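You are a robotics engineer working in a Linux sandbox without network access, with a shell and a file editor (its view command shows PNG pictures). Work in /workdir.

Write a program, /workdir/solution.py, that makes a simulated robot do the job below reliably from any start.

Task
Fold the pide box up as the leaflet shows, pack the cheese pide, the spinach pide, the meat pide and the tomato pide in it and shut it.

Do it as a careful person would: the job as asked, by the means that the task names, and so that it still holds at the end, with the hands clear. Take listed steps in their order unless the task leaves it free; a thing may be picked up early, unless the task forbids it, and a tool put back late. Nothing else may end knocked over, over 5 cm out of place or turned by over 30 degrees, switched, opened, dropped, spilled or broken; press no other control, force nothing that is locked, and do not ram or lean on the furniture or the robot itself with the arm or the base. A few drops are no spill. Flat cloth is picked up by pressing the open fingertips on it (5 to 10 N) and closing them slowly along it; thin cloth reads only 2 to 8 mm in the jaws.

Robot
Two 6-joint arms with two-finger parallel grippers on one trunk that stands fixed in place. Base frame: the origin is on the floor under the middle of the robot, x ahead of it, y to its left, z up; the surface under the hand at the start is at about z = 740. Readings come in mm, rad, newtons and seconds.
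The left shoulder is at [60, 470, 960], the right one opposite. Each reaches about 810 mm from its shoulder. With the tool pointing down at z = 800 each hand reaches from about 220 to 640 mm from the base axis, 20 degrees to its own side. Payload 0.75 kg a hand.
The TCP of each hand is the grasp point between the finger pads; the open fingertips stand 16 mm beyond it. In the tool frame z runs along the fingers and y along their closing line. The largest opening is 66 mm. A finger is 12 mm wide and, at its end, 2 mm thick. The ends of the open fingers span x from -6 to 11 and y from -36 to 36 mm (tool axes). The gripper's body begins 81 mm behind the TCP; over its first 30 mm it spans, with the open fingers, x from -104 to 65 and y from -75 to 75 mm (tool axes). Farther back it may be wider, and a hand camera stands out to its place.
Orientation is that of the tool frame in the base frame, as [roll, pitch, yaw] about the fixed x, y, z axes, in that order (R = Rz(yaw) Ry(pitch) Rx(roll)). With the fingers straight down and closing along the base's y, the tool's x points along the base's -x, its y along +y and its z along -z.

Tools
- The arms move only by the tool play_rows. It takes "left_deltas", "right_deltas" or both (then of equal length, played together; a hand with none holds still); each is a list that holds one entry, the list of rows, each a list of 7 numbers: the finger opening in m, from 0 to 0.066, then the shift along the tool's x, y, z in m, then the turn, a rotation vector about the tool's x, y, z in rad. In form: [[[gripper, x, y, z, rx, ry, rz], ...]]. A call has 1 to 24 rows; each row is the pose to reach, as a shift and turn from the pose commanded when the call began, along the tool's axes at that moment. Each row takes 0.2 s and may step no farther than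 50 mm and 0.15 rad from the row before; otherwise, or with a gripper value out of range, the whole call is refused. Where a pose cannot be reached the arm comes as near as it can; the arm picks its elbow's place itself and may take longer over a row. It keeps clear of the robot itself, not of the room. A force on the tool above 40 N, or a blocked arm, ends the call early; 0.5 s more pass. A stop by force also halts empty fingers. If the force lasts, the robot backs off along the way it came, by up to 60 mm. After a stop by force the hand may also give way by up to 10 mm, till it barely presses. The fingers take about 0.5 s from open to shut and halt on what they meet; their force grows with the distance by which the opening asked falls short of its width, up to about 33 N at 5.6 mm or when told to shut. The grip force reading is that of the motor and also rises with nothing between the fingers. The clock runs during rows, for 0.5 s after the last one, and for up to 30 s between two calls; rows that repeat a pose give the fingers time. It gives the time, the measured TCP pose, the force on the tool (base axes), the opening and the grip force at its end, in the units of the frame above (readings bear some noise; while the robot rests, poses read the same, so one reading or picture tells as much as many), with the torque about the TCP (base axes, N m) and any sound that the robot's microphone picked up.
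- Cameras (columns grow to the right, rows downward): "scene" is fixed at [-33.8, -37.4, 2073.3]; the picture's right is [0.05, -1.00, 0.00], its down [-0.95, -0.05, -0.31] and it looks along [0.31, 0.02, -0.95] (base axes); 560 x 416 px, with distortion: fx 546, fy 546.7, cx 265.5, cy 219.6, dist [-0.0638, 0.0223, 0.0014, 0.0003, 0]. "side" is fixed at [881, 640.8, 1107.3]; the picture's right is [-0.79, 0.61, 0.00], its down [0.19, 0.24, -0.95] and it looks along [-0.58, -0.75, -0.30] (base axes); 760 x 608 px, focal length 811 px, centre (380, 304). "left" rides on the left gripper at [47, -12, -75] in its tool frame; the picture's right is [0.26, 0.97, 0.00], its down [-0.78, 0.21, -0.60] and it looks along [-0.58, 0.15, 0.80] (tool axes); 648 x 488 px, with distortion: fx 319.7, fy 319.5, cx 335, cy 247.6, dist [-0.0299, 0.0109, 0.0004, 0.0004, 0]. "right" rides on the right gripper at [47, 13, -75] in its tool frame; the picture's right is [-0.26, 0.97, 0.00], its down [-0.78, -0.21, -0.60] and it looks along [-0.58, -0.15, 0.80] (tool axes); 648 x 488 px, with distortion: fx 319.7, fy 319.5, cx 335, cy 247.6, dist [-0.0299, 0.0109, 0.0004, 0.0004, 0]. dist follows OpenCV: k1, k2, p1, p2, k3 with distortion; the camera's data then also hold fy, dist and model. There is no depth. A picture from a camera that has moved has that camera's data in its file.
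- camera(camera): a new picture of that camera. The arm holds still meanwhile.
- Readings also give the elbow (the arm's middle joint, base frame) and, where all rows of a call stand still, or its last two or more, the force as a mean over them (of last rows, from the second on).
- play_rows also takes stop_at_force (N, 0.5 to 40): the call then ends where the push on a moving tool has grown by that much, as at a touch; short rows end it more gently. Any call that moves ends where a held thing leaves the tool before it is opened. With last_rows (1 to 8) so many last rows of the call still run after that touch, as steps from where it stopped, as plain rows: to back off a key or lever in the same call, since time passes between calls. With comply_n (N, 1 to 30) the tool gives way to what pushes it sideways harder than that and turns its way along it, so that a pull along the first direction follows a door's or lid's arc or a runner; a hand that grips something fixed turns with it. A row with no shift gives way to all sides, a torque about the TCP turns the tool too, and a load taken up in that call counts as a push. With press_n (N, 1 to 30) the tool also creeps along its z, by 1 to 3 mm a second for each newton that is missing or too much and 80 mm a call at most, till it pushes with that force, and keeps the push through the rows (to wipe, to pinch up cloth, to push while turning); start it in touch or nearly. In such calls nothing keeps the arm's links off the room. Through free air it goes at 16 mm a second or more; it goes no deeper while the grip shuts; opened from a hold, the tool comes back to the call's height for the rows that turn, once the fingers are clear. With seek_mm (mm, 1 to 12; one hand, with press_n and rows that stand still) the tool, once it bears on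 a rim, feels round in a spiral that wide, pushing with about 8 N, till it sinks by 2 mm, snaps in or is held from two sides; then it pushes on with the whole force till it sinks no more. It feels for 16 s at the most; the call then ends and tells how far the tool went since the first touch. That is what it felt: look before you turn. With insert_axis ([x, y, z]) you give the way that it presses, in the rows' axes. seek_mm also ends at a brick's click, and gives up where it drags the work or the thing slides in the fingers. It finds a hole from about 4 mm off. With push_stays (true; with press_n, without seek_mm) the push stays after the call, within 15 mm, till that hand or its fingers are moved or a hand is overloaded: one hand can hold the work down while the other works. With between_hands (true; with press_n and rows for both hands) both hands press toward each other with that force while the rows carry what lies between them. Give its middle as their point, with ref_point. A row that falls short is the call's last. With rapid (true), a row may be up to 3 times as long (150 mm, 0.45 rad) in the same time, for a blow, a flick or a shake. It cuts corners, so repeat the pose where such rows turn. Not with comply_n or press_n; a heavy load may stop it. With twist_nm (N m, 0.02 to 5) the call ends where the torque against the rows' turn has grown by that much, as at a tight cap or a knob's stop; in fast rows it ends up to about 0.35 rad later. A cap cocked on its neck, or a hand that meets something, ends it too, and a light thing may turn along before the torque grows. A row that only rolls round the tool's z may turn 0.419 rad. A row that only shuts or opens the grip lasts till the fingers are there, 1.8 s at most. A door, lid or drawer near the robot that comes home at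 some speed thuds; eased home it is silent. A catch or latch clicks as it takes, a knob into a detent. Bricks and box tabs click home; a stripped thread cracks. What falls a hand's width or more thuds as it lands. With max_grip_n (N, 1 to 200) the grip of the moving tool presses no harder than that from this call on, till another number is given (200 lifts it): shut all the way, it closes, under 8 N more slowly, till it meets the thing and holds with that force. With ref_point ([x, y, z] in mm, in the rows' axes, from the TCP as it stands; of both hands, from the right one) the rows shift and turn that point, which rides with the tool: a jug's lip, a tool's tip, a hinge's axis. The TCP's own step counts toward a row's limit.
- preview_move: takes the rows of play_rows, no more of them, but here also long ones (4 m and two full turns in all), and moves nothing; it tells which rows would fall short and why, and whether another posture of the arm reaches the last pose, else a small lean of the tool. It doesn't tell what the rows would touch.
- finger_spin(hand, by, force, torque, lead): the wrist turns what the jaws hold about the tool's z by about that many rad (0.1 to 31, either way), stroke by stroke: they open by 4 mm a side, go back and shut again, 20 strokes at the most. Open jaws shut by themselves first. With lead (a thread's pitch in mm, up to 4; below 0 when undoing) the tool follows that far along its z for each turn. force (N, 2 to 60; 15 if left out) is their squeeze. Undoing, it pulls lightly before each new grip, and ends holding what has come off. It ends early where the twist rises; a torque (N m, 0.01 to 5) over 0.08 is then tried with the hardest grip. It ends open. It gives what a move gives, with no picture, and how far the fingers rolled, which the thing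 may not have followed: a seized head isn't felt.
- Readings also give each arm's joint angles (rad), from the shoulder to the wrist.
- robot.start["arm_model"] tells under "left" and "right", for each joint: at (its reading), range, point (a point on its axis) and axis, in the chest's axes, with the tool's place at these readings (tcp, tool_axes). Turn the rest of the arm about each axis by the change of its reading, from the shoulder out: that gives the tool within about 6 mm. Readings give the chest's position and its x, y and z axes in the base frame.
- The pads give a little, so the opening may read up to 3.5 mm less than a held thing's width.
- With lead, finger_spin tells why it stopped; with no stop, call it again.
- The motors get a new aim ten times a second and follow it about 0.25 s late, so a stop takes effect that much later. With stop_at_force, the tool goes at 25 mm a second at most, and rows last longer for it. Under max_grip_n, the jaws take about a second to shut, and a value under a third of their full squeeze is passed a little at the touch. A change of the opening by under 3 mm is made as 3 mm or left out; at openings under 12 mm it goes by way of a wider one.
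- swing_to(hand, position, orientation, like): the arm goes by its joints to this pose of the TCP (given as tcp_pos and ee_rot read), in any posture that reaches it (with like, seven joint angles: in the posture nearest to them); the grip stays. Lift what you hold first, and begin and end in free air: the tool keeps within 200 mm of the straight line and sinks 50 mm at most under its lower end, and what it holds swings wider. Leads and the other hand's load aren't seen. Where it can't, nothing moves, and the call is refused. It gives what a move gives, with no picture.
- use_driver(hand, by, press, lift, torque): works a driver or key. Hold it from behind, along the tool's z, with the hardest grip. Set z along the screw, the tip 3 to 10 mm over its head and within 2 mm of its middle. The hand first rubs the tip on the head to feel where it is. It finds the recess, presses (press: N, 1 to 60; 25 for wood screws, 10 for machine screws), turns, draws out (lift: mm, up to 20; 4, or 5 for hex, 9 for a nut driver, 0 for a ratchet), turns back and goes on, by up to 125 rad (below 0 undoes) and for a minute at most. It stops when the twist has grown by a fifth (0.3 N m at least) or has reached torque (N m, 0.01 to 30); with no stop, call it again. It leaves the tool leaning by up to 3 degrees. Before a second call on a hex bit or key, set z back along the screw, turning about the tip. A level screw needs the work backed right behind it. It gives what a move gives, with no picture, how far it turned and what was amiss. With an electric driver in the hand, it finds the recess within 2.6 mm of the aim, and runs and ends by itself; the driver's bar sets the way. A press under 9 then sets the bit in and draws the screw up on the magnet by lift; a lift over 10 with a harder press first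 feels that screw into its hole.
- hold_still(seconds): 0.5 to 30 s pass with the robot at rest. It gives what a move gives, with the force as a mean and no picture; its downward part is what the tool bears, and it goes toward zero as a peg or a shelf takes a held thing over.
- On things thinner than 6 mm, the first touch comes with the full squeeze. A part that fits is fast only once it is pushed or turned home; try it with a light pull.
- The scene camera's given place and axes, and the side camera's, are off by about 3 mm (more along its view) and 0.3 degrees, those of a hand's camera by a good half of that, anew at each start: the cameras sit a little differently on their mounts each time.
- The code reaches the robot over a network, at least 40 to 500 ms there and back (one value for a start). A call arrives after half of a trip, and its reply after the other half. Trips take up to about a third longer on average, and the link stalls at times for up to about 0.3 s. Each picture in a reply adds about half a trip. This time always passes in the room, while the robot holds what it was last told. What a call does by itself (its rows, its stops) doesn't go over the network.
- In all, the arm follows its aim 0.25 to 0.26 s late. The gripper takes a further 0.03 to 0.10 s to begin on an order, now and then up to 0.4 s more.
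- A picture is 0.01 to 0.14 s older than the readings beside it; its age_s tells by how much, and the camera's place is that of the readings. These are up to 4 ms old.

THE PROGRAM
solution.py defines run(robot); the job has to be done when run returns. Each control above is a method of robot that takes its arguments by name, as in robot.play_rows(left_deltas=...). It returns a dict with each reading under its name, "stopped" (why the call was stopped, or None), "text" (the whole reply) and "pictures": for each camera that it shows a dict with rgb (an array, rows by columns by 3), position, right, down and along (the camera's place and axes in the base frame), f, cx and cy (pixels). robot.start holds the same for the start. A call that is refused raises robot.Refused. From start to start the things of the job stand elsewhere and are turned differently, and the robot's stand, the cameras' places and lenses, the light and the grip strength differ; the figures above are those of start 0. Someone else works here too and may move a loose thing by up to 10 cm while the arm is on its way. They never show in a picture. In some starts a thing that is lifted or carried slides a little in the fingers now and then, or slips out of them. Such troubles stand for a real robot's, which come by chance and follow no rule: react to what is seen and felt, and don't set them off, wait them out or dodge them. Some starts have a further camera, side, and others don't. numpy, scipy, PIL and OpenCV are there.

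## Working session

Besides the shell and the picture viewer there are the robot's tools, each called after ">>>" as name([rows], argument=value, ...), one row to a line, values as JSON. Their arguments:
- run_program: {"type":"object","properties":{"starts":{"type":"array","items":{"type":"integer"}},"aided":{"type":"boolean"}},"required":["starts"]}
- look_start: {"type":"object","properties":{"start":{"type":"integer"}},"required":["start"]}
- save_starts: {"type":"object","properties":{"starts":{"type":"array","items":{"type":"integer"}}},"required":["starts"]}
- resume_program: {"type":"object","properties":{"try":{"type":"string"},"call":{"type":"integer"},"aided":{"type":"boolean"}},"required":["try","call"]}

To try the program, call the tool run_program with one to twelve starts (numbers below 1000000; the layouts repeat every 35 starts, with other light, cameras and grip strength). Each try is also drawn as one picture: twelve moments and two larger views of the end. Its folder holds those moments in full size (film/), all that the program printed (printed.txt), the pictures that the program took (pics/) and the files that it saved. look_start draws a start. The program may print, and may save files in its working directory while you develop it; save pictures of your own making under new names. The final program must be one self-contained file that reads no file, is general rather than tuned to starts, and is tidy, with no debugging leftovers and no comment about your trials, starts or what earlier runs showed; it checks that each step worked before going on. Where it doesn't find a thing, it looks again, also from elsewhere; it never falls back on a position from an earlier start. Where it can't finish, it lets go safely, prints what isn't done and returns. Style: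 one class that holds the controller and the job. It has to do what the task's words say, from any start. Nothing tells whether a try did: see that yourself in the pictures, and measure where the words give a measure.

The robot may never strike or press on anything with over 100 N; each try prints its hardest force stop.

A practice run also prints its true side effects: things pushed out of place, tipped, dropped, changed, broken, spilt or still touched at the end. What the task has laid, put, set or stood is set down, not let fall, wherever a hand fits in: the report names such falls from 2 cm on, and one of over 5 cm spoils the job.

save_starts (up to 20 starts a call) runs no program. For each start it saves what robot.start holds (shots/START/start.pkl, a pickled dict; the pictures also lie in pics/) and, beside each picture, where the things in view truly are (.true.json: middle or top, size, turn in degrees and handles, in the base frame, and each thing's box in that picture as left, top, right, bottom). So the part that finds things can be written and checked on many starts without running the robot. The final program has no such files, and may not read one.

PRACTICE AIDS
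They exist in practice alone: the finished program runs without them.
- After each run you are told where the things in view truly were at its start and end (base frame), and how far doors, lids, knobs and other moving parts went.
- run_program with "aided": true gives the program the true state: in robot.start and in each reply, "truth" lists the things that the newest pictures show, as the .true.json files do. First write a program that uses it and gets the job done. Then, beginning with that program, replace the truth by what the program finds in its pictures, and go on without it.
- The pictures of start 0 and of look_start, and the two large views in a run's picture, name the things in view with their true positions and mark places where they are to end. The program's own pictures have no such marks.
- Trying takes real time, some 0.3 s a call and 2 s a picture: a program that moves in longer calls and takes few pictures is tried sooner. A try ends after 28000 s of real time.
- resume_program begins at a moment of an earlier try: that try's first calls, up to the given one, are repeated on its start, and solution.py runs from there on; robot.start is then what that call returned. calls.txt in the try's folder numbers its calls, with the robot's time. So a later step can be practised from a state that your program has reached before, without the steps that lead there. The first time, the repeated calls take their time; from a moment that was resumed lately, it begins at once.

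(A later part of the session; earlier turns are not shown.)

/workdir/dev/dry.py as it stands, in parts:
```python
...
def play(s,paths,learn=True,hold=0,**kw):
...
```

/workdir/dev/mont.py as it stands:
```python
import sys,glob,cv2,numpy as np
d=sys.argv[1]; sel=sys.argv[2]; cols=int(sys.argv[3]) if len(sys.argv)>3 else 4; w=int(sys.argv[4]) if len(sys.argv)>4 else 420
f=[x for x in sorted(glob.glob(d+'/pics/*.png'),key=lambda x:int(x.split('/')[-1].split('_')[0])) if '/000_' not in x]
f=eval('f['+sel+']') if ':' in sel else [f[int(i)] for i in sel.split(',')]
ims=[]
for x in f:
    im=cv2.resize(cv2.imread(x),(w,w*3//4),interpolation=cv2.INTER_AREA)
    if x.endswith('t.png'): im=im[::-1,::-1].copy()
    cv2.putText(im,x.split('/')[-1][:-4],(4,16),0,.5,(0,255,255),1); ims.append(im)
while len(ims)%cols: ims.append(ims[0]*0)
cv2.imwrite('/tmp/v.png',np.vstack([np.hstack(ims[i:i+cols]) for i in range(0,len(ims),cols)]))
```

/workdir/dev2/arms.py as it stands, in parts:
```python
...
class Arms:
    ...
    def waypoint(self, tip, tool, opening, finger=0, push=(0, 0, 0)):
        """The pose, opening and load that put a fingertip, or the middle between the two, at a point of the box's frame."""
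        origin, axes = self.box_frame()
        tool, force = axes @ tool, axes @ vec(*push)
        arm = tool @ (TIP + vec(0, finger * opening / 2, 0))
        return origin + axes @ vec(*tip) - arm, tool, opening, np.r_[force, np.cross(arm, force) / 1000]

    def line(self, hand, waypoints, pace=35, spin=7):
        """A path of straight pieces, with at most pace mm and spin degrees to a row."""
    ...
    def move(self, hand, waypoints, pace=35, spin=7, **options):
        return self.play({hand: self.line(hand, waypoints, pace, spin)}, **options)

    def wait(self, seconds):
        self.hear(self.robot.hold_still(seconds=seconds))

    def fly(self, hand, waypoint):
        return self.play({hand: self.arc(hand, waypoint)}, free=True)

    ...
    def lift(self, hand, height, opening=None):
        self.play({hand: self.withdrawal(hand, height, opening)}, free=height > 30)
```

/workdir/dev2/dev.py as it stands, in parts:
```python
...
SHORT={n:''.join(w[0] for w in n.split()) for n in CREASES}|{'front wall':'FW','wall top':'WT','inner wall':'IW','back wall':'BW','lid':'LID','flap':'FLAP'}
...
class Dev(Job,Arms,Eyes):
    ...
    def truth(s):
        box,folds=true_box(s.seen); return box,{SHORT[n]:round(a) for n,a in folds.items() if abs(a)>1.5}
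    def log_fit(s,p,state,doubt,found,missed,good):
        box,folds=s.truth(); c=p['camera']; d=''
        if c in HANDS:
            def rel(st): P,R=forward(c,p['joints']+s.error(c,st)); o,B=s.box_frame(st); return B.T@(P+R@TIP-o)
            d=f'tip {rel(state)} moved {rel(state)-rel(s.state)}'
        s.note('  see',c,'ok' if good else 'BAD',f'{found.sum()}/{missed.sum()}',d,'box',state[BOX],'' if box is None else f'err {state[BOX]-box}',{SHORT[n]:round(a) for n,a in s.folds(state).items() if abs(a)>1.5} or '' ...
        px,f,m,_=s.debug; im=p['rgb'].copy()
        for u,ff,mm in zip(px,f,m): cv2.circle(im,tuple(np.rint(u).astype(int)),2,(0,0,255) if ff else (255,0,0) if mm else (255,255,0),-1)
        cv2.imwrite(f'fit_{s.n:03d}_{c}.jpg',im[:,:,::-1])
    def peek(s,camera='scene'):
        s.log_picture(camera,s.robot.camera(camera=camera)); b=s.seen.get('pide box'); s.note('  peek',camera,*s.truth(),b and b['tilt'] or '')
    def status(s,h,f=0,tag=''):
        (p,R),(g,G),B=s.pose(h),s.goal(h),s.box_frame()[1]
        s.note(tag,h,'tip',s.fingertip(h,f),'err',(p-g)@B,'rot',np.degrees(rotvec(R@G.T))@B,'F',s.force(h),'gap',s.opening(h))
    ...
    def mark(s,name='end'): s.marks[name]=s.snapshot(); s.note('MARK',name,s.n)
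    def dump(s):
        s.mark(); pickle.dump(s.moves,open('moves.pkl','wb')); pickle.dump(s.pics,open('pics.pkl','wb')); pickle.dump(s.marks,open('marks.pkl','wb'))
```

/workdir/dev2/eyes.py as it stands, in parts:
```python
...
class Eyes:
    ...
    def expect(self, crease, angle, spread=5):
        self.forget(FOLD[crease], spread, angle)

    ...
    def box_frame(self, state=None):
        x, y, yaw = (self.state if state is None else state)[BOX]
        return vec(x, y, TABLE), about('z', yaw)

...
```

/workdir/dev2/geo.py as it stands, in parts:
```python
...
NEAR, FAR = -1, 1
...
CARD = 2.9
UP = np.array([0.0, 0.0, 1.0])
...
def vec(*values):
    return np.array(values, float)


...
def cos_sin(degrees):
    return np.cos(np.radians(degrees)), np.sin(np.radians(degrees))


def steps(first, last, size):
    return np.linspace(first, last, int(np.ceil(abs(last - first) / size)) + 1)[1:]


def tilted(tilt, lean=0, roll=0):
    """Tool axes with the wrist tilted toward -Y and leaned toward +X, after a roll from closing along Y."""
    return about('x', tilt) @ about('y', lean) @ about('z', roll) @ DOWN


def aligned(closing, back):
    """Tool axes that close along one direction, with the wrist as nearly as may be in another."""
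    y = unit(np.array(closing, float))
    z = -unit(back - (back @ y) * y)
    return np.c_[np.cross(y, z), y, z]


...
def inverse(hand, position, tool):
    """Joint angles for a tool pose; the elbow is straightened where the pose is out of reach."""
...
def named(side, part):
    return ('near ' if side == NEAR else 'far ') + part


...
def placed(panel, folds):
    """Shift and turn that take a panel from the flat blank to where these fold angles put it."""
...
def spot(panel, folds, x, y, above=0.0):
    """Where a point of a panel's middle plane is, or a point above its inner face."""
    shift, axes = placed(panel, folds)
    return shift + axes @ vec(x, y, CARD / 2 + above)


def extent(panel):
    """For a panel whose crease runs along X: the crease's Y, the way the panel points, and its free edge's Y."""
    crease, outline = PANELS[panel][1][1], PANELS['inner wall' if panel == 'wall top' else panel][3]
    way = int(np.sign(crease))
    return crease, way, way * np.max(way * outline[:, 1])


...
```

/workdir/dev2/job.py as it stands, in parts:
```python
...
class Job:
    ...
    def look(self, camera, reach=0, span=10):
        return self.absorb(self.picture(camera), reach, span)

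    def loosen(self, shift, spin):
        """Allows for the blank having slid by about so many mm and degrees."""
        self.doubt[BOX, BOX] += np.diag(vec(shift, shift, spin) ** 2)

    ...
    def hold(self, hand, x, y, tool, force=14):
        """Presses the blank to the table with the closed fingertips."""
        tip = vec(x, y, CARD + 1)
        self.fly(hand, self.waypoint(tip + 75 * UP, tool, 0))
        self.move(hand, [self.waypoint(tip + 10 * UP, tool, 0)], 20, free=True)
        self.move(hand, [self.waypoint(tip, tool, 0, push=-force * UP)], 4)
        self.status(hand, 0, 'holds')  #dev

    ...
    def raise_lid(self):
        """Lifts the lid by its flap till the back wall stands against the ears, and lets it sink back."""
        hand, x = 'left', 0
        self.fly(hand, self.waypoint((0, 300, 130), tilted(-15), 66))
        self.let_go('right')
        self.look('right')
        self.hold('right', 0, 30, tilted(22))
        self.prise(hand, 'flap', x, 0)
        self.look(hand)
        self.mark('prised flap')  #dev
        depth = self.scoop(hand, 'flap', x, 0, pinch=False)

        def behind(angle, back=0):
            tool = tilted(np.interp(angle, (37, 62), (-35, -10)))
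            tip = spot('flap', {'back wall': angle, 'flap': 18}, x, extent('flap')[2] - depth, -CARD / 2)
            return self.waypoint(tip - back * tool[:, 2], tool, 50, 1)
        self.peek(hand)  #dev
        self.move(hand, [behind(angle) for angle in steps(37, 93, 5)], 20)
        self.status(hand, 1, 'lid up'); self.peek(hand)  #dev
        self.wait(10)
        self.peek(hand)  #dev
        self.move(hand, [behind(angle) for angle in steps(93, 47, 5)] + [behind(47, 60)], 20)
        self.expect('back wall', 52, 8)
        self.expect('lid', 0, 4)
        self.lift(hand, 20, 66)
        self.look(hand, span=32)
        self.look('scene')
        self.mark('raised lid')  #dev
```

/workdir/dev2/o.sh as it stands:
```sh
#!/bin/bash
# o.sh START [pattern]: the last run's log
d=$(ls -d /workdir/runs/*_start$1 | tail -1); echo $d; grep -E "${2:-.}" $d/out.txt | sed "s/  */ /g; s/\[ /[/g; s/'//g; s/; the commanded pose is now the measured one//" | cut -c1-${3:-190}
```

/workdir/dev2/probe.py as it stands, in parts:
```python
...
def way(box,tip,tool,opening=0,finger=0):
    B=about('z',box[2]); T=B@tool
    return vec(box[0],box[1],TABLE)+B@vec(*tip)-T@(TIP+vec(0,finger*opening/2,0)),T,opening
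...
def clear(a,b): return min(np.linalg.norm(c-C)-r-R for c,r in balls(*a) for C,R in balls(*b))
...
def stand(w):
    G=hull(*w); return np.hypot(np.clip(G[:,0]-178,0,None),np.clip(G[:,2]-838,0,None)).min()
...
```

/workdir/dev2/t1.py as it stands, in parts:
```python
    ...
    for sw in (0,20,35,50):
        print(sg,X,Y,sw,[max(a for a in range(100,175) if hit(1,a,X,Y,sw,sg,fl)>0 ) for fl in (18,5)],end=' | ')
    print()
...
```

```bash
cd /workdir/dev2; sed -i 's/max(a for a in range(100,175) if hit(1,a,X,Y,sw,sg,fl)>0 )/next((a for a in range(60,175) if hit(1,a,X,Y,sw,sg,fl)<0),175)/' t1.py; python t1.py
```

```text
1 138 264 0 [98, 108] | 1 138 264 20 [124, 132] | 1 138 264 35 [138, 144] | 1 138 264 50 [144, 148] | 
1 134 262 0 [93, 102] | 1 134 262 20 [121, 129] | 1 134 262 35 [136, 139] | 1 134 262 50 [143, 147] | 
1 130 258 0 [68, 97] | 1 130 258 20 [119, 125] | 1 130 258 35 [131, 137] | 1 130 258 50 [138, 140] | 
-1 138 264 0 [97, 107] | -1 138 264 20 [124, 132] | -1 138 264 35 [138, 143] | -1 138 264 50 [145, 148] | 
-1 134 262 0 [92, 101] | -1 134 262 20 [121, 128] | -1 134 262 35 [135, 140] | -1 134 262 50 [144, 147] | 
-1 130 258 0 [66, 96] | -1 130 258 20 [118, 125] | -1 130 258 35 [132, 138] | -1 130 258 50 [143, 146] | 
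-1 1 50
     0 [-0.85 -0.21  2.62 -1.24  0.47 -2.92] stand 38 low 157
     60 [-0.99 -0.19  2.44 -0.53  0.43  1.5 ] stand 60 low 191
     110 [-0.9   0.08  2.03 -0.31  1.01  0.54] stand 75 low 204
     150 [-0.66  0.26  1.93 -0.61  1.26  0.33] stand 82 low 173
-1 1 70
     0 [-1.12 -0.07  2.19 -0.23  0.73  2.17] stand 69 low 210
     60 [-1.19  0.06  1.96  0.01  0.91  0.88] stand 82 low 228
     110 [-1.08  0.38  1.5  -0.08  1.47  0.19] stand 94 low 231
     150 [-0.87  0.44  1.5  -0.4   1.55 -0.17] stand 100 low 213
-1 -1 50
     0 [-0.81 -0.19  2.6  -1.23  0.49  0.24] stand 38 low 157
     60 [-0.96 -0.2   2.46 -0.57  0.43 -1.57] stand 60 low 191
     110 [-0.89  0.05  2.06 -0.31  1.   -2.59] stand 75 low 204
     150 [-0.66  0.23  1.97 -0.61  1.25 -2.8 ] stand 82 low 173
-1 -1 70
     0 [-1.09 -0.06  2.17 -0.24  0.74 -0.93] stand 69 low 210
     60 [-1.17  0.04  1.98  0.01  0.9  -2.24] stand 82 low 228
     110 [-1.08  0.35  1.54 -0.08  1.46 -2.95] stand 94 low 231
     150 [-0.87  0.41  1.54 -0.4   1.54  2.97] stand 100 low 213
1 1 50
     0 [-0.35  0.43  1.74 -0.87  0.91 -2.96] stand 211 low 157
     60 [-0.43  0.44  1.59 -0.63  1.05 -2.19] stand 239 low 191
     110 [-0.66  0.31  1.69 -0.06  0.88 -1.91] stand 223 low 204
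     150 [-0.74  0.14  2.1   0.37  0.3  -1.78] stand 166 low 173
1 1 70
     0 [-0.58  0.49  1.38 -0.33  1.1   2.68] stand 246 low 210
     60 [-0.66  0.61  1.12 -0.21  1.36 -2.7 ] stand 275 low 228
     110 [-0.87  0.59  1.14  0.23  1.41 -2.16] stand 239 low 231
     150 [-0.95  0.33  1.67  0.54  0.89 -1.86] stand 181 low 213
1 -1 50
     0 [-0.34  0.45  1.7  -0.86  0.93  0.17] stand 246 low 157
     60 [-0.44  0.45  1.55 -0.62  1.06  0.92] stand 258 low 191
     110 [-0.68  0.32  1.68 -0.06  0.89  1.21] stand 219 low 204
     150 [-0.77  0.15  2.1   0.43  0.3   1.29] stand 141 low 173
1 -1 70
     0 [-0.57  0.52  1.33 -0.33  1.12 -0.46] stand 271 low 210
     60 [-0.67  0.64  1.06 -0.21  1.39  0.43] stand 280 low 228
     110 [-0.88  0.61  1.12  0.23  1.42  0.97] stand 230 low 231
     150 [-0.97  0.34  1.67  0.55  0.89  1.26] stand 152 low 213
```

```bash
cd /workdir/dev2; python - <<'EOF'
s=open('job.py').read()
s=s.replace("""        self.move(hand, [behind(angle) for angle in steps(37, 93, 5)], 20)
        self.status(hand, 1, 'lid up'); self.peek(hand)  #dev
        self.wait(10)
        self.peek(hand)  #dev
        self.move(hand, [behind(angle) for angle in steps(93, 47, 5)] + [behind(47, 60)], 20)
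        self.expect('back wall', 52, 8)
""","""        self.move(hand, [behind(angle) for angle in steps(37, 98, 5)], 20)
        self.status(hand, 1, 'lid up'); self.peek(hand)  #dev
        self.wait(10)
        self.peek(hand)  #dev
        self.move(hand, [behind(angle) for angle in steps(98, 36, 5)] + [behind(36, 60)], 20)
        self.expect('back wall', 41, 8)
""")
s+='''
    def lid_slope(self):
        return self.folds()['back wall'] + 0.75 * self.folds()['lid']

    def fold_wing(self, side):
        """Takes a wing of the open lid by its front corner and turns it in."""
        hand, wing = 'left', named(side, 'wing')
        lid, slope = self.folds()['lid'], self.lid_slope()

        def folds(raised, turned=0):
            flex = lid + np.clip((raised - slope) / 5, 0, 6)
            return {'back wall': raised - 0.75 * flex, 'lid': flex, wing: turned}

        def held(raised, turned, swung, opening=0, back=0):
            axes, (cos, sin) = placed(wing, folds(raised, turned))[1], cos_sin(swung)
            tool = aligned(-side * axes[:, 2], axes @ vec(side * sin, cos, 0))
            return self.waypoint(spot(wing, folds(raised, turned), 135 * side, 266) + (6 - back) * tool[:, 2], tool, opening)

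        def under(raised, opening, back=0):
            tool = self.box_frame()[1].T @ held(68, 0, 0)[1]
            edge = spot(wing, folds(raised), 135 * side, 280, -CARD / 2)
            return self.waypoint(edge + (20 - back) * tool[:, 2], tool, opening, side)
        self.fly(hand, under(slope - 6, 66, 75))
        self.look(hand)
        slope = self.lid_slope()
        self.move(hand, [under(slope - 6, 66)], 20, free=True)
        self.move(hand, [under(raised, np.interp(raised, (slope, 68), (50, 16))) for raised in steps(slope - 6, 68, 5)]
                  + [held(68, 0, 0)] * 2, 20, max_grip_n=16)
        self.status(hand, 0, 'has wing'); self.peek(hand)  #dev
        self.move(hand, [held(68 + turned / 20, turned, np.interp(turned, (20, 120), (0, 55))) for turned in steps(0, 120, 8)], spin=8.3)
        self.status(hand, 0, 'wing 120'); self.peek(hand)  #dev
        self.move(hand, [held(74, turned, 55) for turned in steps(120, 156, 6)], max_grip_n=200)
        self.status(hand, 0, 'wing peak'); self.peek(hand)  #dev
        self.wait(10)
        self.status(hand, 0, 'wing peak'); self.peek(hand)  #dev
        self.move(hand, [held(74, turned, 55) for turned in steps(156, 88, 8)], spin=8.3)
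        self.move(hand, [held(raised, 88, 55) for raised in steps(74, slope + 4, 6)]
                  + [held(slope + 4, 88, 55, 18, back) for back in (0, 0, 60)], 25)
        self.expect(wing, 85, 8)
        self.expect('back wall', slope, 6)
        self.expect('lid', lid, 3)
        self.loosen(2, 1)
        self.lift(hand, 30, 66)
        self.look(hand, span=22)
        self.mark('folded ' + wing)  #dev
'''
open('job.py','w').write(s)
s=open('dev.py').read()
s=s.replace("{SHORT[n]:round(a) for n,a in folds.items() if abs(a)>1.5}","s.brief(folds)").replace("{SHORT[n]:round(a) for n,a in s.folds(state).items() if abs(a)>1.5}","s.brief(s.folds(state))")
s=s.replace("    SKIP=()\n","    SKIP=()\n    def brief(s,f): return ' '.join(f'{SHORT[n]}{a:.0f}' for n,a in f.items() if abs(a)>1.5 and SHORT[n] not in s.SKIP)\n")
s=s.replace("s.brief(s.folds(state)) or '',folds or ''","s.brief(s.folds(state)),'| true',folds")
open('dev.py','w').write(s)
EOF
cat > /workdir/solution.py <<'EOF'
import sys; sys.path.insert(0,'/workdir/dev2')
from dev import *
Dev.SKIP='FW WT IW ns nfe fs ffe'.split()
def run(robot):
    a=Dev(robot,resume=('052_start25','raised lid'))
    try:
        for side in (FAR,NEAR): a.fold_wing(side)
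    finally: a.dump()
EOF
python dry.py 25
```

```text
[221 414s]    CHECK left reach 0.72 line [383]
[221 414s]    CHECK left joints [-0.71, 1.1, 0.2, -0.09, 2.13, 0.31] line [383]
[221 414s]    CHECK left hands 4 line [383]
[223 422s]    CHECK left hands -40 line [385]
[225 424s]    CHECK left hands -2 line [389]
[225 424s]    CHECK left reach 0.42 line [389]
[225 424s]    CHECK left joints [-0.95, 1.18, 0.2, 0.58, 2.23, 0.9] line [389]
[226 428s]    CHECK left reach 0.20 line [390]
[226 428s]    CHECK left joints [-0.87, 1.18, 0.2, 0.41, 2.34, 0.7] line [390]
[228 433s] MARK folded far wing 228
[229 437s]    CHECK left stand 5 line [379]
[231 441s]    CHECK left hands 9 line [383]
[231 441s]    CHECK left joints [-1.07, 0.74, 1.01, -0.1, 2.1, -0.03] line [383]
[233 449s]    CHECK left joints [-0.99, 0.82, 0.92, -0.26, 2.21, -0.2] line [385]
[233 449s]    CHECK left hands -40 line [385]
[235 451s]    CHECK left joints [-0.85, 0.77, 1.07, -0.5, 2.11, -0.42] line [389]
[235 451s]    CHECK left hands -4 line [389]
[238 458s] MARK folded near wing 238
time 458.19999999999993 calls 238
```

```bash
cd /workdir/dev2; cat > t1.py <<'EOF'
from probe import *
box=(330,-15,0)
def pose(side,lid,a,sw,sg,X=135,Y=266):
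    w=named(side,'wing'); f={'back wall':lid-4,'lid':5,'flap':18,w:a}; ax=placed(w,f)[1]; c,s=cos_sin(sw)
    tool=aligned(sg*ax[:,2],ax@vec(side*s,c,0))
    return spot(w,f,side*X,Y)+6*tool[:,2],tool
other=way(box,(0,-25,3),tilted(12))
for side in (-1,1):
  for sg in (1,-1):
    print('side',side,'sg',sg,' cells: q3 q5 q6 hands ; columns lid 45 55 65 75')
    for a,sw in ((0,0),(60,0),(90,20),(120,35),(140,50),(155,55)):
        row=[]
        for lid in (45,55,65,75):
            w=way(box,*pose(side,lid,a,sw,sg)); q=inverse('left',*w[:2])
            row.append(f'{q[2]:.1f} {q[3]:4.1f} {q[4]:.2f} {q[5]:5.2f} h{min(99,clear(w,other)):3.0f} s{min(99,stand(w)):2.0f}')
        print(f'{a:4d}{sw:3d} ',' | '.join(row))
EOF
python t1.py
```

```text
side -1 sg 1  cells: q3 q5 q6 hands ; columns lid 45 55 65 75
   0  0  2.7 -1.6 0.52 -2.52 h 99 s26 | 2.5 -0.8 0.46  2.90 h 99 s45 | 2.3 -0.3 0.62  2.32 h 99 s60 | 2.1 -0.1 0.86  2.05 h 99 s70
  60  0  2.6 -1.4 0.53  2.50 h 99 s49 | 2.4 -0.7 0.51  1.74 h 99 s63 | 2.2 -0.3 0.68  1.25 h 99 s74 | 1.9 -0.1 0.91  1.01 h 99 s81
  90 20  2.3 -0.4 0.62  0.99 h 99 s59 | 2.1 -0.2 0.83  0.64 h 99 s72 | 1.9 -0.0 1.08  0.47 h 99 s82 | 1.6  0.0 1.34  0.37 h 73 s87
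 120 35  2.0 -0.4 1.06  0.58 h 99 s67 | 1.8 -0.3 1.25  0.33 h 94 s79 | 1.6 -0.2 1.47  0.15 h 50 s89 | 1.3 -0.1 1.72  0.02 h  6 s94
 140 50  1.8 -0.5 1.42  0.42 h 99 s71 | 1.6 -0.4 1.58  0.19 h 88 s82 | 1.4 -0.4 1.77 -0.02 h 50 s91 | 1.1 -0.3 1.99 -0.20 h 12 s97
 155 55  1.8 -0.6 1.57  0.37 h 99 s72 | 1.6 -0.5 1.68  0.12 h 99 s83 | 1.4 -0.5 1.82 -0.12 h 85 s92 | 1.1 -0.5 1.99 -0.34 h 54 s98
side -1 sg -1  cells: q3 q5 q6 hands ; columns lid 45 55 65 75
   0  0  2.7 -1.5 0.54  0.62 h 99 s26 | 2.5 -0.8 0.48 -0.21 h 99 s45 | 2.3 -0.4 0.63 -0.78 h 99 s60 | 2.0 -0.1 0.86 -1.06 h 99 s70
  60  0  2.6 -1.4 0.54 -0.58 h 99 s49 | 2.4 -0.8 0.51 -1.34 h 99 s63 | 2.2 -0.3 0.67 -1.85 h 99 s74 | 1.9 -0.1 0.90 -2.11 h 99 s81
  90 20  2.4 -0.5 0.61 -2.12 h 99 s59 | 2.1 -0.2 0.82 -2.48 h 99 s72 | 1.9 -0.0 1.07 -2.66 h 99 s82 | 1.6  0.0 1.33 -2.76 h 99 s87
 120 35  2.1 -0.4 1.05 -2.55 h 99 s67 | 1.9 -0.3 1.24 -2.80 h 99 s79 | 1.6 -0.2 1.46 -2.99 h 99 s89 | 1.3 -0.1 1.71 -3.12 h 59 s94
 140 50  1.8 -0.5 1.42 -2.71 h 99 s71 | 1.7 -0.4 1.58 -2.95 h 99 s82 | 1.4 -0.3 1.76  3.13 h 96 s91 | 1.1 -0.3 1.98  2.94 h 59 s97
 155 55  1.8 -0.6 1.56 -2.77 h 99 s72 | 1.6 -0.5 1.68 -3.02 h 99 s83 | 1.4 -0.5 1.82  3.03 h 99 s92 | 1.2 -0.5 1.98  2.80 h 81 s98
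side 1 sg 1  cells: q3 q5 q6 hands ; columns lid 45 55 65 75
   0  0  1.8 -1.0 0.92 -2.80 h 99 s99 | 1.7 -0.7 0.92  3.12 h 99 s99 | 1.5 -0.4 1.02  2.80 h 99 s99 | 1.2 -0.2 1.20  2.56 h 99 s99
  60  0  1.8 -1.0 0.90 -1.81 h 99 s99 | 1.7 -0.7 0.91 -2.17 h 99 s99 | 1.5 -0.4 1.02 -2.49 h 99 s99 | 1.2 -0.2 1.22 -2.73 h 99 s99
  90 20  1.7 -0.5 0.92 -1.81 h 99 s99 | 1.5 -0.2 1.09 -2.09 h 99 s99 | 1.2 -0.1 1.32 -2.27 h 99 s99 | 0.9  0.1 1.61 -2.38 h 97 s99
 120 35  1.9  0.0 0.66 -1.84 h 99 s99 | 1.7  0.2 0.92 -2.03 h 99 s99 | 1.4  0.3 1.20 -2.09 h 97 s99 | 1.1  0.4 1.49 -2.09 h 56 s99
 140 50  2.1  0.9 0.52 -2.48 h 99 s99 | 1.9  0.8 0.80 -2.33 h 99 s99 | 1.6  0.8 1.06 -2.22 h 96 s99 | 1.4  0.8 1.31 -2.10 h 58 s99
 155 55  2.2  1.6 0.50 -3.09 h 99 s99 | 2.1  1.2 0.68 -2.64 h 99 s99 | 1.9  1.1 0.89 -2.37 h 99 s99 | 1.6  1.0 1.11 -2.16 h 80 s99
side 1 sg -1  cells: q3 q5 q6 hands ; columns lid 45 55 65 75
   0  0  1.7 -1.0 0.93  0.32 h 99 s99 | 1.6 -0.7 0.94 -0.03 h 99 s99 | 1.4 -0.4 1.04 -0.34 h 99 s99 | 1.2 -0.2 1.23 -0.58 h 99 s99
  60  0  1.8 -1.0 0.91  1.30 h 99 s99 | 1.6 -0.7 0.93  0.94 h 99 s99 | 1.4 -0.4 1.04  0.63 h 99 s99 | 1.2 -0.2 1.24  0.40 h 99 s99
  90 20  1.7 -0.5 0.93  1.31 h 99 s99 | 1.5 -0.2 1.10  1.03 h 99 s99 | 1.2 -0.1 1.33  0.85 h 99 s99 | 0.8  0.1 1.64  0.75 h 67 s99
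 120 35  1.9  0.0 0.66  1.27 h 99 s99 | 1.6  0.2 0.93  1.10 h 93 s99 | 1.4  0.3 1.20  1.03 h 49 s99 | 1.0  0.4 1.50  1.04 h  3 s99
 140 50  2.0  0.9 0.53  0.64 h 99 s99 | 1.8  0.8 0.80  0.79 h 90 s99 | 1.6  0.8 1.07  0.91 h 52 s99 | 1.4  0.8 1.32  1.03 h 14 s99
 155 55  2.2  1.6 0.52  0.04 h 99 s94 | 2.0  1.2 0.69  0.48 h 99 s99 | 1.8  1.1 0.90  0.75 h 89 s99 | 1.6  1.0 1.11  0.96 h 57 s99
```

```bash
cd /workdir/dev2; python - <<'EOF'
s=open('job.py').read()
s=s.replace("held(68, 0, 0)[1]","held(64, 0, -10)[1]")
s=s.replace("""np.interp(raised, (slope, 68), (50, 16))) for raised in steps(slope - 6, 68, 5)]
                  + [held(68, 0, 0)] * 2""","""np.interp(raised, (slope, 64), (50, 16))) for raised in steps(slope - 5, 64, 5)]
                  + [held(64, 0, -10)] * 2""")
s=s.replace("under(slope - 6,","under(slope - 5,")
s=s.replace("[held(68 + turned / 20, turned, np.interp(turned, (20, 120), (0, 55))) for turned in steps(0, 120, 8)]","[held(64 - turned / 15, turned, np.interp(turned, (0, 136), (-10, 55))) for turned in steps(0, 136, 8)]")
s=s.replace("held(74, turned, 55) for turned in steps(120, 156, 6)","held(55, turned, 55) for turned in steps(136, 156, 6)")
s=s.replace("""        self.move(hand, [held(74, turned, 55) for turned in steps(156, 88, 8)], spin=8.3)
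        self.move(hand, [held(raised, 88, 55) for raised in steps(74, slope + 4, 6)]
                  + [held(slope + 4, 88, 55, 18, back) for back in (0, 0, 60)], 25)
""","""        self.move(hand, [held(np.interp(turned, (88, 156), (slope + 4, 55)), turned, 55) for turned in steps(156, 88, 8)]
                  + [held(slope + 4, 88, 55, 18, back) for back in (0, 0, 60)], 25, 8.3)
""")
s=s.replace("self.hold('right', 0, 30, tilted(22))","self.hold('right', 0, 0, tilted(18))")
open('job.py','w').write(s)
EOF
cat > /workdir/solution.py <<'EOF'
import sys; sys.path.insert(0,'/workdir/dev2')
from dev import *
Dev.SKIP='FW WT IW ns nfe fs ffe'.split()
def run(robot):
    a=Dev(robot,resume=('051_start25','folded near back ear'))
    try:
        a.raise_lid()
        for side in (FAR,NEAR): a.fold_wing(side)
    finally: a.dump()
EOF
python dry.py 25
```

```text
[200 372s] MARK prised flap 200
[208 395s] MARK raised lid 208
[217 416s] MARK folded far wing 217
[218 420s]    CHECK left stand 9 line [379]
[226 440s] MARK folded near wing 226
time 440.3 calls 226
```

>>> resume_program(try="051_start25", call=185, aided=true)

```text
start 25: the program ran to its end; ended at 482 s after 62 calls; force stops 0; side effects: pide box is still touched; picture: runs/053_start25/film.png
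truly, at the start (base frame, mm): pide box middle [354.0, -22.0, 741.0], turned 13.0 degrees; cheese pide middle [562.0, -204.0, 763.0], turned 90.0 degrees; pide box inside top [353.0, -21.0, 743.0], turned 13.0 degrees; spinach pide middle [569.0, -50.0, 762.0], turned 85.0 degrees; meat pide middle [576.0, 103.0, 762.0], turned 89.0 degrees; tomato pide middle [584.0, 257.0, 763.0], turned 84.0 degrees; pide box wall top middle [385.0, -157.0, 741.0], turned to -0.0 degrees (shut 90.0, open 0.0); pide box inner wall middle [392.0, -183.0, 741.0], turned to -0.0 degrees (shut 90.0, open 0.0); pide box front wall middle [379.0, -130.0, 741.0], turned to -0.0 degrees (shut 90.0, open 0.0); pide box left front ear middle [248.0, -163.0, 741.0], turned to -0.0 degrees (shut 90.0, open 0.0); pide box right front ear middle [511.0, -101.0, 741.0], turned to -0.0 degrees (shut 90.0, open 0.0); pide box left side middle [222.0, -53.0, 741.0], turned to 0.0 degrees (shut 90.0, open 0.0); pide box back wall middle [328.0, 86.0, 741.0], turned to -0.0 degrees (shut 90.0, open 0.0); pide box right side middle [486.0, 9.0, 741.0], turned to 0.0 degrees (shut 90.0, open 0.0); pide box lid middle [304.0, 188.0, 741.0], turned to 0.0 degrees (shut 90.0, open 0.0); pide box right back ear middle [460.0, 116.0, 741.0], turned to 0.0 degrees (shut 90.0, open 0.0)
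truly, at the end (base frame, mm): pide box middle [333.0, -14.0, 741.0], turned 2.0 degrees; cheese pide middle [562.0, -204.0, 763.0], turned 90.0 degrees; pide box inside top [333.0, -12.0, 743.0], turned 2.0 degrees; spinach pide middle [569.0, -50.0, 762.0], turned 85.0 degrees; meat pide middle [576.0, 103.0, 762.0], turned 89.0 degrees; tomato pide middle [584.0, 257.0, 763.0], turned 84.0 degrees; pide box inner wall middle [336.0, -93.0, 767.0], turned to 99.8 degrees (shut 90.0, open 0.0); pide box front wall middle [336.0, -101.0, 766.0], turned to 89.5 degrees (shut 90.0, open 0.0); pide box wall top middle [336.0, -97.0, 790.0], turned to 79.2 degrees (shut 90.0, open 0.0); pide box right side middle [445.0, -10.0, 766.0], turned to 88.9 degrees (shut 90.0, open 0.0); pide box right front ear middle [419.0, -94.0, 766.0], turned to 89.6 degrees (shut 90.0, open 0.0); pide box back wall middle [329.0, 91.0, 757.0], turned to 40.8 degrees (shut 90.0, open 0.0); pide box left front ear middle [254.0, -100.0, 766.0], turned to 89.6 degrees (shut 90.0, open 0.0); pide box left side middle [221.0, -18.0, 766.0], turned to 88.9 degrees (shut 90.0, open 0.0); pide box right back ear middle [415.0, 75.0, 766.0], turned to 84.9 degrees (shut 90.0, open 0.0); pide box left back ear middle [245.0, 68.0, 766.0], turned to 85.3 degrees (shut 90.0, open 0.0)
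truly, parts that move: pide box wall top turns from 90 (shut) to 0 (open) degrees: -0 at the start, -0 to 80.9 on the way, 79.2 at the end; pide box inner wall turns from 90 (shut) to 0 (open) degrees: -0 at the start, -0 to 99.8 on the way, 99.8 at the end; pide box front wall turns from 90 (shut) to 0 (open) degrees: -0 at the start, -0 to 89.6 on the way, 89.5 at the end; pide box left front ear turns from 90 (shut) to 0 (open) degrees: -0 at the start, -0 to 89.6 on the way, 89.6 at the end; pide box right front ear turns from 90 (shut) to 0 (open) degrees: -0 at the start, -0 to 89.6 on the way, 89.6 at the end; pide box left side turns from 90 (shut) to 0 (open) degrees: 0 at the start, 0 to 89.1 on the way, 88.9 at the end; pide box back wall turns from 90 (shut) to 0 (open) degrees: -0 at the start, -0.1 to 89.2 on the way, 40.8 at the end; pide box right side turns from 90 (shut) to 0 (open) degrees: 0 at the start, 0 to 89.1 on the way, 88.9 at the end
```

```bash
cd /workdir/dev2; ./o.sh 25 . 220 | tail -42
```

```text
[194 358s] see left ok 61/0 tip [-1.2 321.5 73.6] moved [-0.8 -1.5 -0. ] box [330.7 -16. -0.1] err [1.6 -2.9 -1.2] nbe90 fbe86 | true fbe84
[196 360s] see left ok 58/0 tip [-0.4 322.6 26.6] moved [-0.3 0.4 0.3] box [330.8 -16.2 -0.1] err [1.8 -3.1 -1.3] nbe90 fbe86 | true 
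[197 361s] settle left [0.1 -1. 0.2]
[198 362s] on table left tip [0.1 342.8 0.1] err [-0. -1.8 0.3] rot [-0.4 0. -0.2] F [-0.9 0.4 7.6] gap 42.8
[199 364s] at edge left tip [0.3 335.9 -0.1] err [0.4 -0.2 0.1] rot [-0.2 0.2 0.2] F [-2.5 8.1 4.3] gap 43.7
[200 366s] squeezed left tip [1.2 294.1 2.8] err [0.8 0.2 -0. ] rot [-0.1 -0.3 0.1] F [3.2 0.6 24.2] gap 41.9
[201 369s] peak left tip [0.5 293.9 3.3] err [0.1 -0.2 -0.1] rot [-0.3 -0. 0.4] F [-3.7 4.7 20.2] gap 39.1
[204 373s] see left ok 65/0 tip [2.2 317.3 33.5] moved [0. 0.8 -0.4] box [328.4 -16.5 -0.4] err [-0.6 -3.3 -1.6] FLAP16 nbe90 fbe86 | true FLAP18
[204 373s] MARK prised flap 204
[206 378s] before edge left tip [0.7 341.2 3. ] err [0.8 -1.8 0.4] rot [-0.3 0.1 -0.3] F [-0.4 -1. -0.6] gap 44.9
[207 384s] pinched left tip [0.2 271.8 154.5] err [0.1 2.1 -0.9] rot [0. 0. 0.2] F [-0.6 1.6 -2.7] gap 11.3
[208 384s] peek left [329. -13.5 1.2] BW24 FLAP23 fbe84 
[209 389s] lid up left tip [0.4 47.8 238. ] err [0.5 2.3 -0.3] rot [0.1 -0. 0.3] F [-4.8 7. -2.2] gap 50.4
[210 389s] peek left [328.9 -13.6 1.3] BW87 FLAP23 fbe89 
[212 400s] peek left [328.9 -13.5 1.3] BW89 FLAP22 fbe90 
[216 410s] see left ok 135/0 tip [-1.4 293. 232.9] moved [-1.4 -0.2 0.2] box [329.3 -16.6 -0.3] err [0.3 -3.2 -1.5] BW41 FLAP16 nbe90 fbe86 | true BW41 FLAP19 fbe85
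[217 410s] see scene ok 309/0 box [331.9 -17.3 -0.3] err [2.8 -3.9 -1.5] BW41 FLAP16 nbe91 fbe86 | true BW41 FLAP19 fbe85
[217 410s] MARK raised lid 217
[219 413s] see left ok 47/8 tip [124.6 238.1 176.9] moved [-0.8 0.1 0.3] box [332. -17.3 -0.3] err [2.9 -4. -1.5] BW41 FLAP17 nbe91 fbe86 | true BW41 fbe85
[221 417s] has wing left tip [137.1 163. 154.6] err [1.1 -0. -2.3] rot [0.1 0.2 0.1] F [3.5 -1. -0.5] gap 6.9
[222 417s] peek left [329.1 -13.3 1.2] BW62 fbe87 
[224 426s] wing 120 left tip [88.8 172.8 154.1] err [-1.4 -1.9 0.1] rot [-0.7 0.2 0.7] F [1.7 -4.2 -0.3] gap 2.5
[225 426s] peek left [329.2 -12.9 1.4] BW51 LID4 FLAP13 fw132 
[226 428s] wing peak left tip [89.5 193.8 140.3] err [4.1 12.8 -9.7] rot [-2.9 1.8 5.9] F [1.8 6.5 -5.7] gap 4.4
[227 428s] peek left [329.1 -13.8 0.1] BW51 LID-7 FLAP-9 fw140 
[228 439s] wing peak left tip [89.4 193.3 142.4] err [4. 12.5 -7.7] rot [-2.9 1.4 5.3] F [2.4 5.9 -6.5] gap 4.4
[229 439s] peek left [328.2 -13. -0.3] BW51 LID-7 FLAP-8 fw140 1
[232 445s] see left ok 137/1 tip [107.3 184.4 224.9] moved [-2.1 1.5 -1. ] box [331.6 -17.2 -1. ] err [3.7 -4.9 -0.9] BW40 FLAP17 nbe91 fbe86 fw84 | true BW40 nbe85 fbe85
[232 445s] MARK folded far wing 232
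[234 450s] see left ok 99/10 tip [-122.9 241.2 175.4] moved [1. 0.9 1.4] box [331.5 -19. -1. ] err [3.5 -6.8 -0.9] BW40 FLAP17 nbe90 fbe86 fw83 | true BW40 fbe85
[235 452s] lost command left [-0. -13.5 3.7 8. 4.8 -3.5]
[236 454s] has wing left tip [-136.3 161.6 157. ] err [-0.3 -1.5 -0. ] rot [0.2 -0.2 -0.3] F [-2.6 0.2 0. ] gap 2.8
[237 454s] peek left [328. -12.2 -0.1] BW65 nw2 fbe88 
[239 463s] wing 120 left tip [-87.7 173.5 153.2] err [2.6 -1.1 -1. ] rot [-0.3 -0.4 -0.2] F [-2.6 2.2 -0.2] gap 2.5
[240 463s] peek left [328.1 -12.2 0. ] BW52 LID4 FLAP-2 nw133 
[241 465s] wing peak left tip [-88. 182.8 145.4] err [-2.4 2. -5. ] rot [-0.6 -1.1 -3.9] F [-10.4 4.2 -3. ] gap 4.4
[242 465s] peek left [334.2 -15.9 3.1] BW53 LID-8 FLAP-10 nw141 1
[243 476s] wing peak left tip [-88.9 183.1 144.6] err [-3.1 2.4 -6. ] rot [-0.2 -0.4 -2.9] F [-10.7 4.2 -2.4] gap 4.6
[244 476s] peek left [335.8 -16.3 3.9] BW52 LID-7 FLAP-8 nw140 1
[247 482s] see left ok 182/1 tip [-106.9 193.7 226. ] moved [3.6 3. -0.3] box [334. -18.3 0.9] err [0.9 -4.4 -1.3] BW39 LID2 FLAP17 nbe91 nw85 fbe86 fw83 | true BW41 nbe85 fbe85
[247 482s] MARK folded near wing 247
[247 482s] MARK end 247
```

```bash
cd /workdir/dev2; cat mont.py; python - <<'EOF'
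import pickle
P=pickle.load(open('/workdir/runs/053_start25/pics.pkl','rb'))
for p in P[-3:]:
    print(p['n'],{k:v.get('now') for k,v in p['seen'].items() if 'lid' in k})
EOF
python - <<'EOF'
import cv2,glob
f=sorted(glob.glob('/workdir/runs/053_start25/film/*.png'))
a=cv2.imread(f[-1]); b=cv2.imread('/workdir/runs/053_start25/fit_247_left.jpg'); print(a.shape,b.shape)
a=cv2.resize(a,(int(a.shape[1]*488/a.shape[0]),488)); cv2.imwrite('/tmp/v.png',cv2.hconcat([a,b]))
EOF
```

```text
import sys,glob,cv2,numpy as np
d=sys.argv[1]; ns=sys.argv[2].split(','); cols=int(sys.argv[3]) if len(sys.argv)>3 else 3; w=int(sys.argv[4]) if len(sys.argv)>4 else 520
ims=[]
for n in ns:
    f=glob.glob(f'{d}/fit_{int(n):03d}_*.jpg') or [x for x in glob.glob(f'{d}/pics/*.png') if int(x.split('/')[-1].split('_')[0])==int(n)]
    for x in f[:1]:
        im=cv2.resize(cv2.imread(x),(w,w*3//4),interpolation=cv2.INTER_AREA)
        if x[:-4].endswith('t'): im=im[::-1,::-1].copy()
        cv2.putText(im,x.split('/')[-1][:-4],(4,16),0,.5,(0,255,255),1); ims.append(im)
while len(ims)%cols: ims.append(ims[0]*0)
cv2.imwrite('/tmp/v.png',np.vstack([np.hstack(ims[i:i+cols]) for i in range(0,len(ims),cols)]))
242 {'pide box left lid wing': 140.6, 'pide box lid': -7.5, 'pide box lid flap': -9.9}
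244 {'pide box left lid wing': 140.4, 'pide box lid': -6.6, 'pide box lid flap': -8.5}
247 {}
(400, 640, 3) (488, 648, 3)
```

View /tmp/v.png

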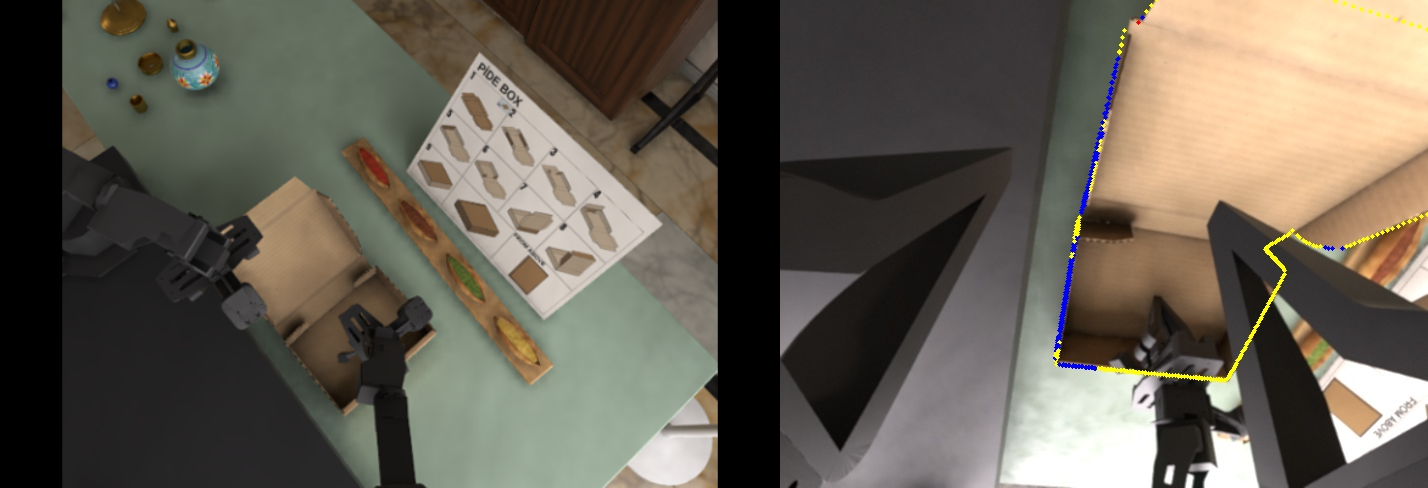

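```bash
cd /workdir/dev2; cat >> job.py <<'EOF'

    def fold_flap(self):
        """Pinches the flap of the open lid and creases it."""
        hand, lid, slope = 'left', self.folds()['lid'], self.lid_slope()

        def held(raised, turned, opening=0, back=0):
            folds, tool = {'back wall': raised - 0.75 * lid, 'lid': lid, 'flap': turned}, tilted(raised + lid / 4 + turned - 90)
            return self.waypoint(spot('flap', folds, 0, extent('flap')[2] - 19) - back * tool[:, 2], tool, opening)
        self.fly(hand, held(slope, 18, 66, 75))
        self.look(hand)
        slope = self.lid_slope()
        self.move(hand, [held(slope, 18, 66)], 20, free=True)
        self.move(hand, [held(slope, 18)], rest=1)
        self.status(hand, 0, 'has flap')  #dev
        self.move(hand, [held(slope + t * (28 - slope), 18 + 92 * t) for t in steps(0, 1, 0.08)], rest=2)
        self.status(hand, 0, 'flap peak'); self.peek(hand)  #dev
        self.move(hand, [held(28 + t * (slope - 28), 110 - 55 * t) for t in steps(0, 1, 0.15)]
                  + [held(slope, 55, 30, back) for back in (0, 0, 50)])
        self.expect('flap', 55, 8)
        self.expect('back wall', slope, 6)
        self.expect('lid', lid, 3)
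        self.loosen(2, 1)
        self.lift(hand, 30, 66)
        self.look(hand, span=22)
        self.lift('right', 90, 66)
        self.look('right')
        self.mark('folded flap')  #dev

    def shut_lid(self):
        """Pushes the lid over from behind, tucks its flap in behind the front wall and presses it home."""
        slope, finger = self.lid_slope(), tilted(55)

        def folds(angle, flap=0):
            wall = min(89, angle - np.clip((angle - slope) / 5, 0, 10))
            return {'back wall': wall, 'lid': angle - wall, 'flap': flap}

        def behind(angle, back=0, press=0):
            reach = np.interp(angle, (66, 88, 98, 112, 135), (147, 110, 70, 52, 48))
            tip = spot('lid', folds(angle), 0, extent('lid')[0] + reach, -CARD / 2)
            tilt = np.interp(angle, (88, 112, 150), (-60, -48, -30))
            push = placed('lid', folds(angle))[1][:, 2] * (np.interp(angle, (slope, 90), (0, 200)) / reach + press)
            opening = np.interp(angle, (130, 158, 170), (60, 53, 55))
            return self.waypoint(tip - back * tilted(tilt)[:, 2], tilted(tilt), opening, -1,
                                 push - vec(0, np.interp(angle, (90, 110), (0, 2)), 0))

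        def tucking(angle, flap, off=0):
            normal = placed('flap', folds(angle, flap))[1][:, 2]
            return self.waypoint(spot('flap', folds(angle, flap), 0, extent('flap')[0] + 24, -CARD / 2 - off), finger, 0,
                                 push=normal * np.interp(flap, (55, 105), (0, 7)) * (off == 0))
        self.fly('right', self.waypoint((0, -110, 100), finger, 0))
        self.move('right', [self.waypoint((0, -82, 64), finger, 0)], 20, free=True)
        self.move('right', [self.waypoint((0, -82, 52), finger, 0, push=-14 * UP)], 4)
        self.status('right', 0, 'on wall')  #dev
        position, *others = behind(slope - 8, 45)
        self.fly('left', (position + 70 * UP, *others))
        self.move('left', [behind(slope - 8, 45), behind(slope - 8)], 25, free=True)
        for a, b in ((slope - 8, 98), (98, 125), (125, 142), (142, 158)):
            self.move('left', [behind(angle) for angle in steps(a, b, 4)], 15)
            self.status('left', -1, f'lid {b}'); self.peek()  #dev
        self.mark('lid down')  #dev
        self.move('right', [self.waypoint((0, y, z), finger, 0) for y, z in ((-82, 54), (-95, 60), (-125, 66), (-125, 112))]
                  + [tucking(158, 52, 10)], 20)
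        self.move('right', [tucking(158, flap) for flap in steps(46, 110, 6)], 8)
        self.status('right', 0, 'flap pushed'); self.peek()  #dev
        angles = steps(158, 171, 1.5)
        self.play({'left': self.line('left', [behind(angle) for angle in angles]),
                   'right': self.line('right', [tucking(angle, np.interp(angle, (165, 171), (110, 100))) for angle in angles])})
        self.status('right', 0, 'flap in'); self.status('left', -1, 'flap in'); self.peek()  #dev
        self.move('right', [self.waypoint((0, y, z), finger, 0) for y, z in ((-100, 66), (-100, 100))]
                  + [self.waypoint((0, -62, 95), tilted(30), 0)], 20)
        self.peek()  #dev
        self.move('right', [self.waypoint((0, -62, 75), tilted(30), 0), self.waypoint((0, -64, 52), tilted(30), 0, push=-12 * UP)], 5)
        self.status('right', 0, 'pressed'); self.peek()  #dev
        self.wait(10)
        self.lift('left', 70, 66)
        self.lift('right', 70, 66)
        self.peek()  #dev
        self.wait(10)
        self.peek()  #dev
        self.mark('shut')  #dev
EOF
cat > /workdir/solution.py <<'EOF'
import sys; sys.path.insert(0,'/workdir/dev2')
from dev import *
Dev.SKIP='ns nfe fs ffe'.split()
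def run(robot):
    a=Dev(robot,resume=('053_start25','folded near wing'))
    try:
        a.fold_flap(); a.shut_lid()
    finally: a.dump()
EOF
python dry.py 25
```

```text
[254 499s] MARK folded flap 254
[263 522s] MARK lid down 263
[272 541s] MARK shut 272
time 540.6 calls 272
```

>>> resume_program(try="053_start25", call=247, aided=true)

```text
start 25: the program ran to its end; ended at 567 s after 39 calls; force stops 0; side effects: none; picture: runs/054_start25/film.png
truly, at the start (base frame, mm): pide box middle [354.0, -22.0, 741.0], turned 13.0 degrees; cheese pide middle [562.0, -204.0, 763.0], turned 90.0 degrees; pide box inside top [353.0, -21.0, 743.0], turned 13.0 degrees; spinach pide middle [569.0, -50.0, 762.0], turned 85.0 degrees; meat pide middle [576.0, 103.0, 762.0], turned 89.0 degrees; tomato pide middle [584.0, 257.0, 763.0], turned 84.0 degrees; pide box wall top middle [385.0, -157.0, 741.0], turned to -0.0 degrees (shut 90.0, open 0.0); pide box inner wall middle [392.0, -183.0, 741.0], turned to -0.0 degrees (shut 90.0, open 0.0); pide box front wall middle [379.0, -130.0, 741.0], turned to -0.0 degrees (shut 90.0, open 0.0); pide box left front ear middle [248.0, -163.0, 741.0], turned to -0.0 degrees (shut 90.0, open 0.0); pide box right front ear middle [511.0, -101.0, 741.0], turned to -0.0 degrees (shut 90.0, open 0.0); pide box left side middle [222.0, -53.0, 741.0], turned to 0.0 degrees (shut 90.0, open 0.0); pide box back wall middle [328.0, 86.0, 741.0], turned to -0.0 degrees (shut 90.0, open 0.0); pide box right side middle [486.0, 9.0, 741.0], turned to 0.0 degrees (shut 90.0, open 0.0); pide box lid middle [304.0, 188.0, 741.0], turned to 0.0 degrees (shut 90.0, open 0.0); pide box right back ear middle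 [460.0, 116.0, 741.0], turned to 0.0 degrees (shut 90.0, open 0.0)
truly, at the end (base frame, mm): pide box middle [332.0, -25.0, 741.0], turned 1.0 degrees; cheese pide middle [562.0, -204.0, 763.0], turned 90.0 degrees; pide box inside top [332.0, -24.0, 743.0], turned 1.0 degrees; spinach pide middle [569.0, -50.0, 762.0], turned 85.0 degrees; meat pide middle [576.0, 103.0, 762.0], turned 89.0 degrees; tomato pide middle [584.0, 257.0, 763.0], turned 84.0 degrees; pide box wall top middle [334.0, -109.0, 790.0], turned to 79.0 degrees (shut 90.0, open 0.0); pide box back wall middle [330.0, 62.0, 766.0], turned to 88.8 degrees (shut 90.0, open 0.0); pide box inner wall middle [334.0, -105.0, 767.0], turned to 100.0 degrees (shut 90.0, open 0.0); pide box lid middle [332.0, -19.0, 786.0], turned to 93.5 degrees (shut 90.0, open 0.0); pide box front wall middle [334.0, -112.0, 766.0], turned to 89.5 degrees (shut 90.0, open 0.0); pide box lid flap middle [334.0, -101.0, 763.0], turned to 86.5 degrees (shut 90.0, open 0.0); pide box right back ear middle [415.0, 60.0, 766.0], turned to 89.6 degrees (shut 90.0, open 0.0); pide box right front ear middle [416.0, -107.0, 766.0], turned to 89.6 degrees (shut 90.0, open 0.0); pide box left back ear middle [245.0, 56.0, 766.0], turned to 89.6 degrees (shut 90.0, open 0.0); pide box left front ear middle [251.0, -111.0, 766.0], turned to 89.6 degrees (shut 90.0, open 0.0)
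truly, parts that move: pide box wall top turns from 90 (shut) to 0 (open) degrees: -0 at the start, -0 to 80.9 on the way, 79 at the end; pide box inner wall turns from 90 (shut) to 0 (open) degrees: -0 at the start, -0 to 100 on the way, 100 at the end; pide box front wall turns from 90 (shut) to 0 (open) degrees: -0 at the start, -0 to 90.6 on the way, 89.5 at the end; pide box left front ear turns from 90 (shut) to 0 (open) degrees: -0 at the start, -0 to 90.1 on the way, 89.6 at the end; pide box right front ear turns from 90 (shut) to 0 (open) degrees: -0 at the start, -0 to 90.1 on the way, 89.6 at the end; pide box left side turns from 90 (shut) to 0 (open) degrees: 0 at the start, 0 to 89.1 on the way, 88.9 at the end; pide box back wall turns from 90 (shut) to 0 (open) degrees: -0 at the start, -0.1 to 90.6 on the way, 88.8 at the end; pide box right side turns from 90 (shut) to 0 (open) degrees: 0 at the start, 0 to 89.1 on the way, 88.9 at the end
```

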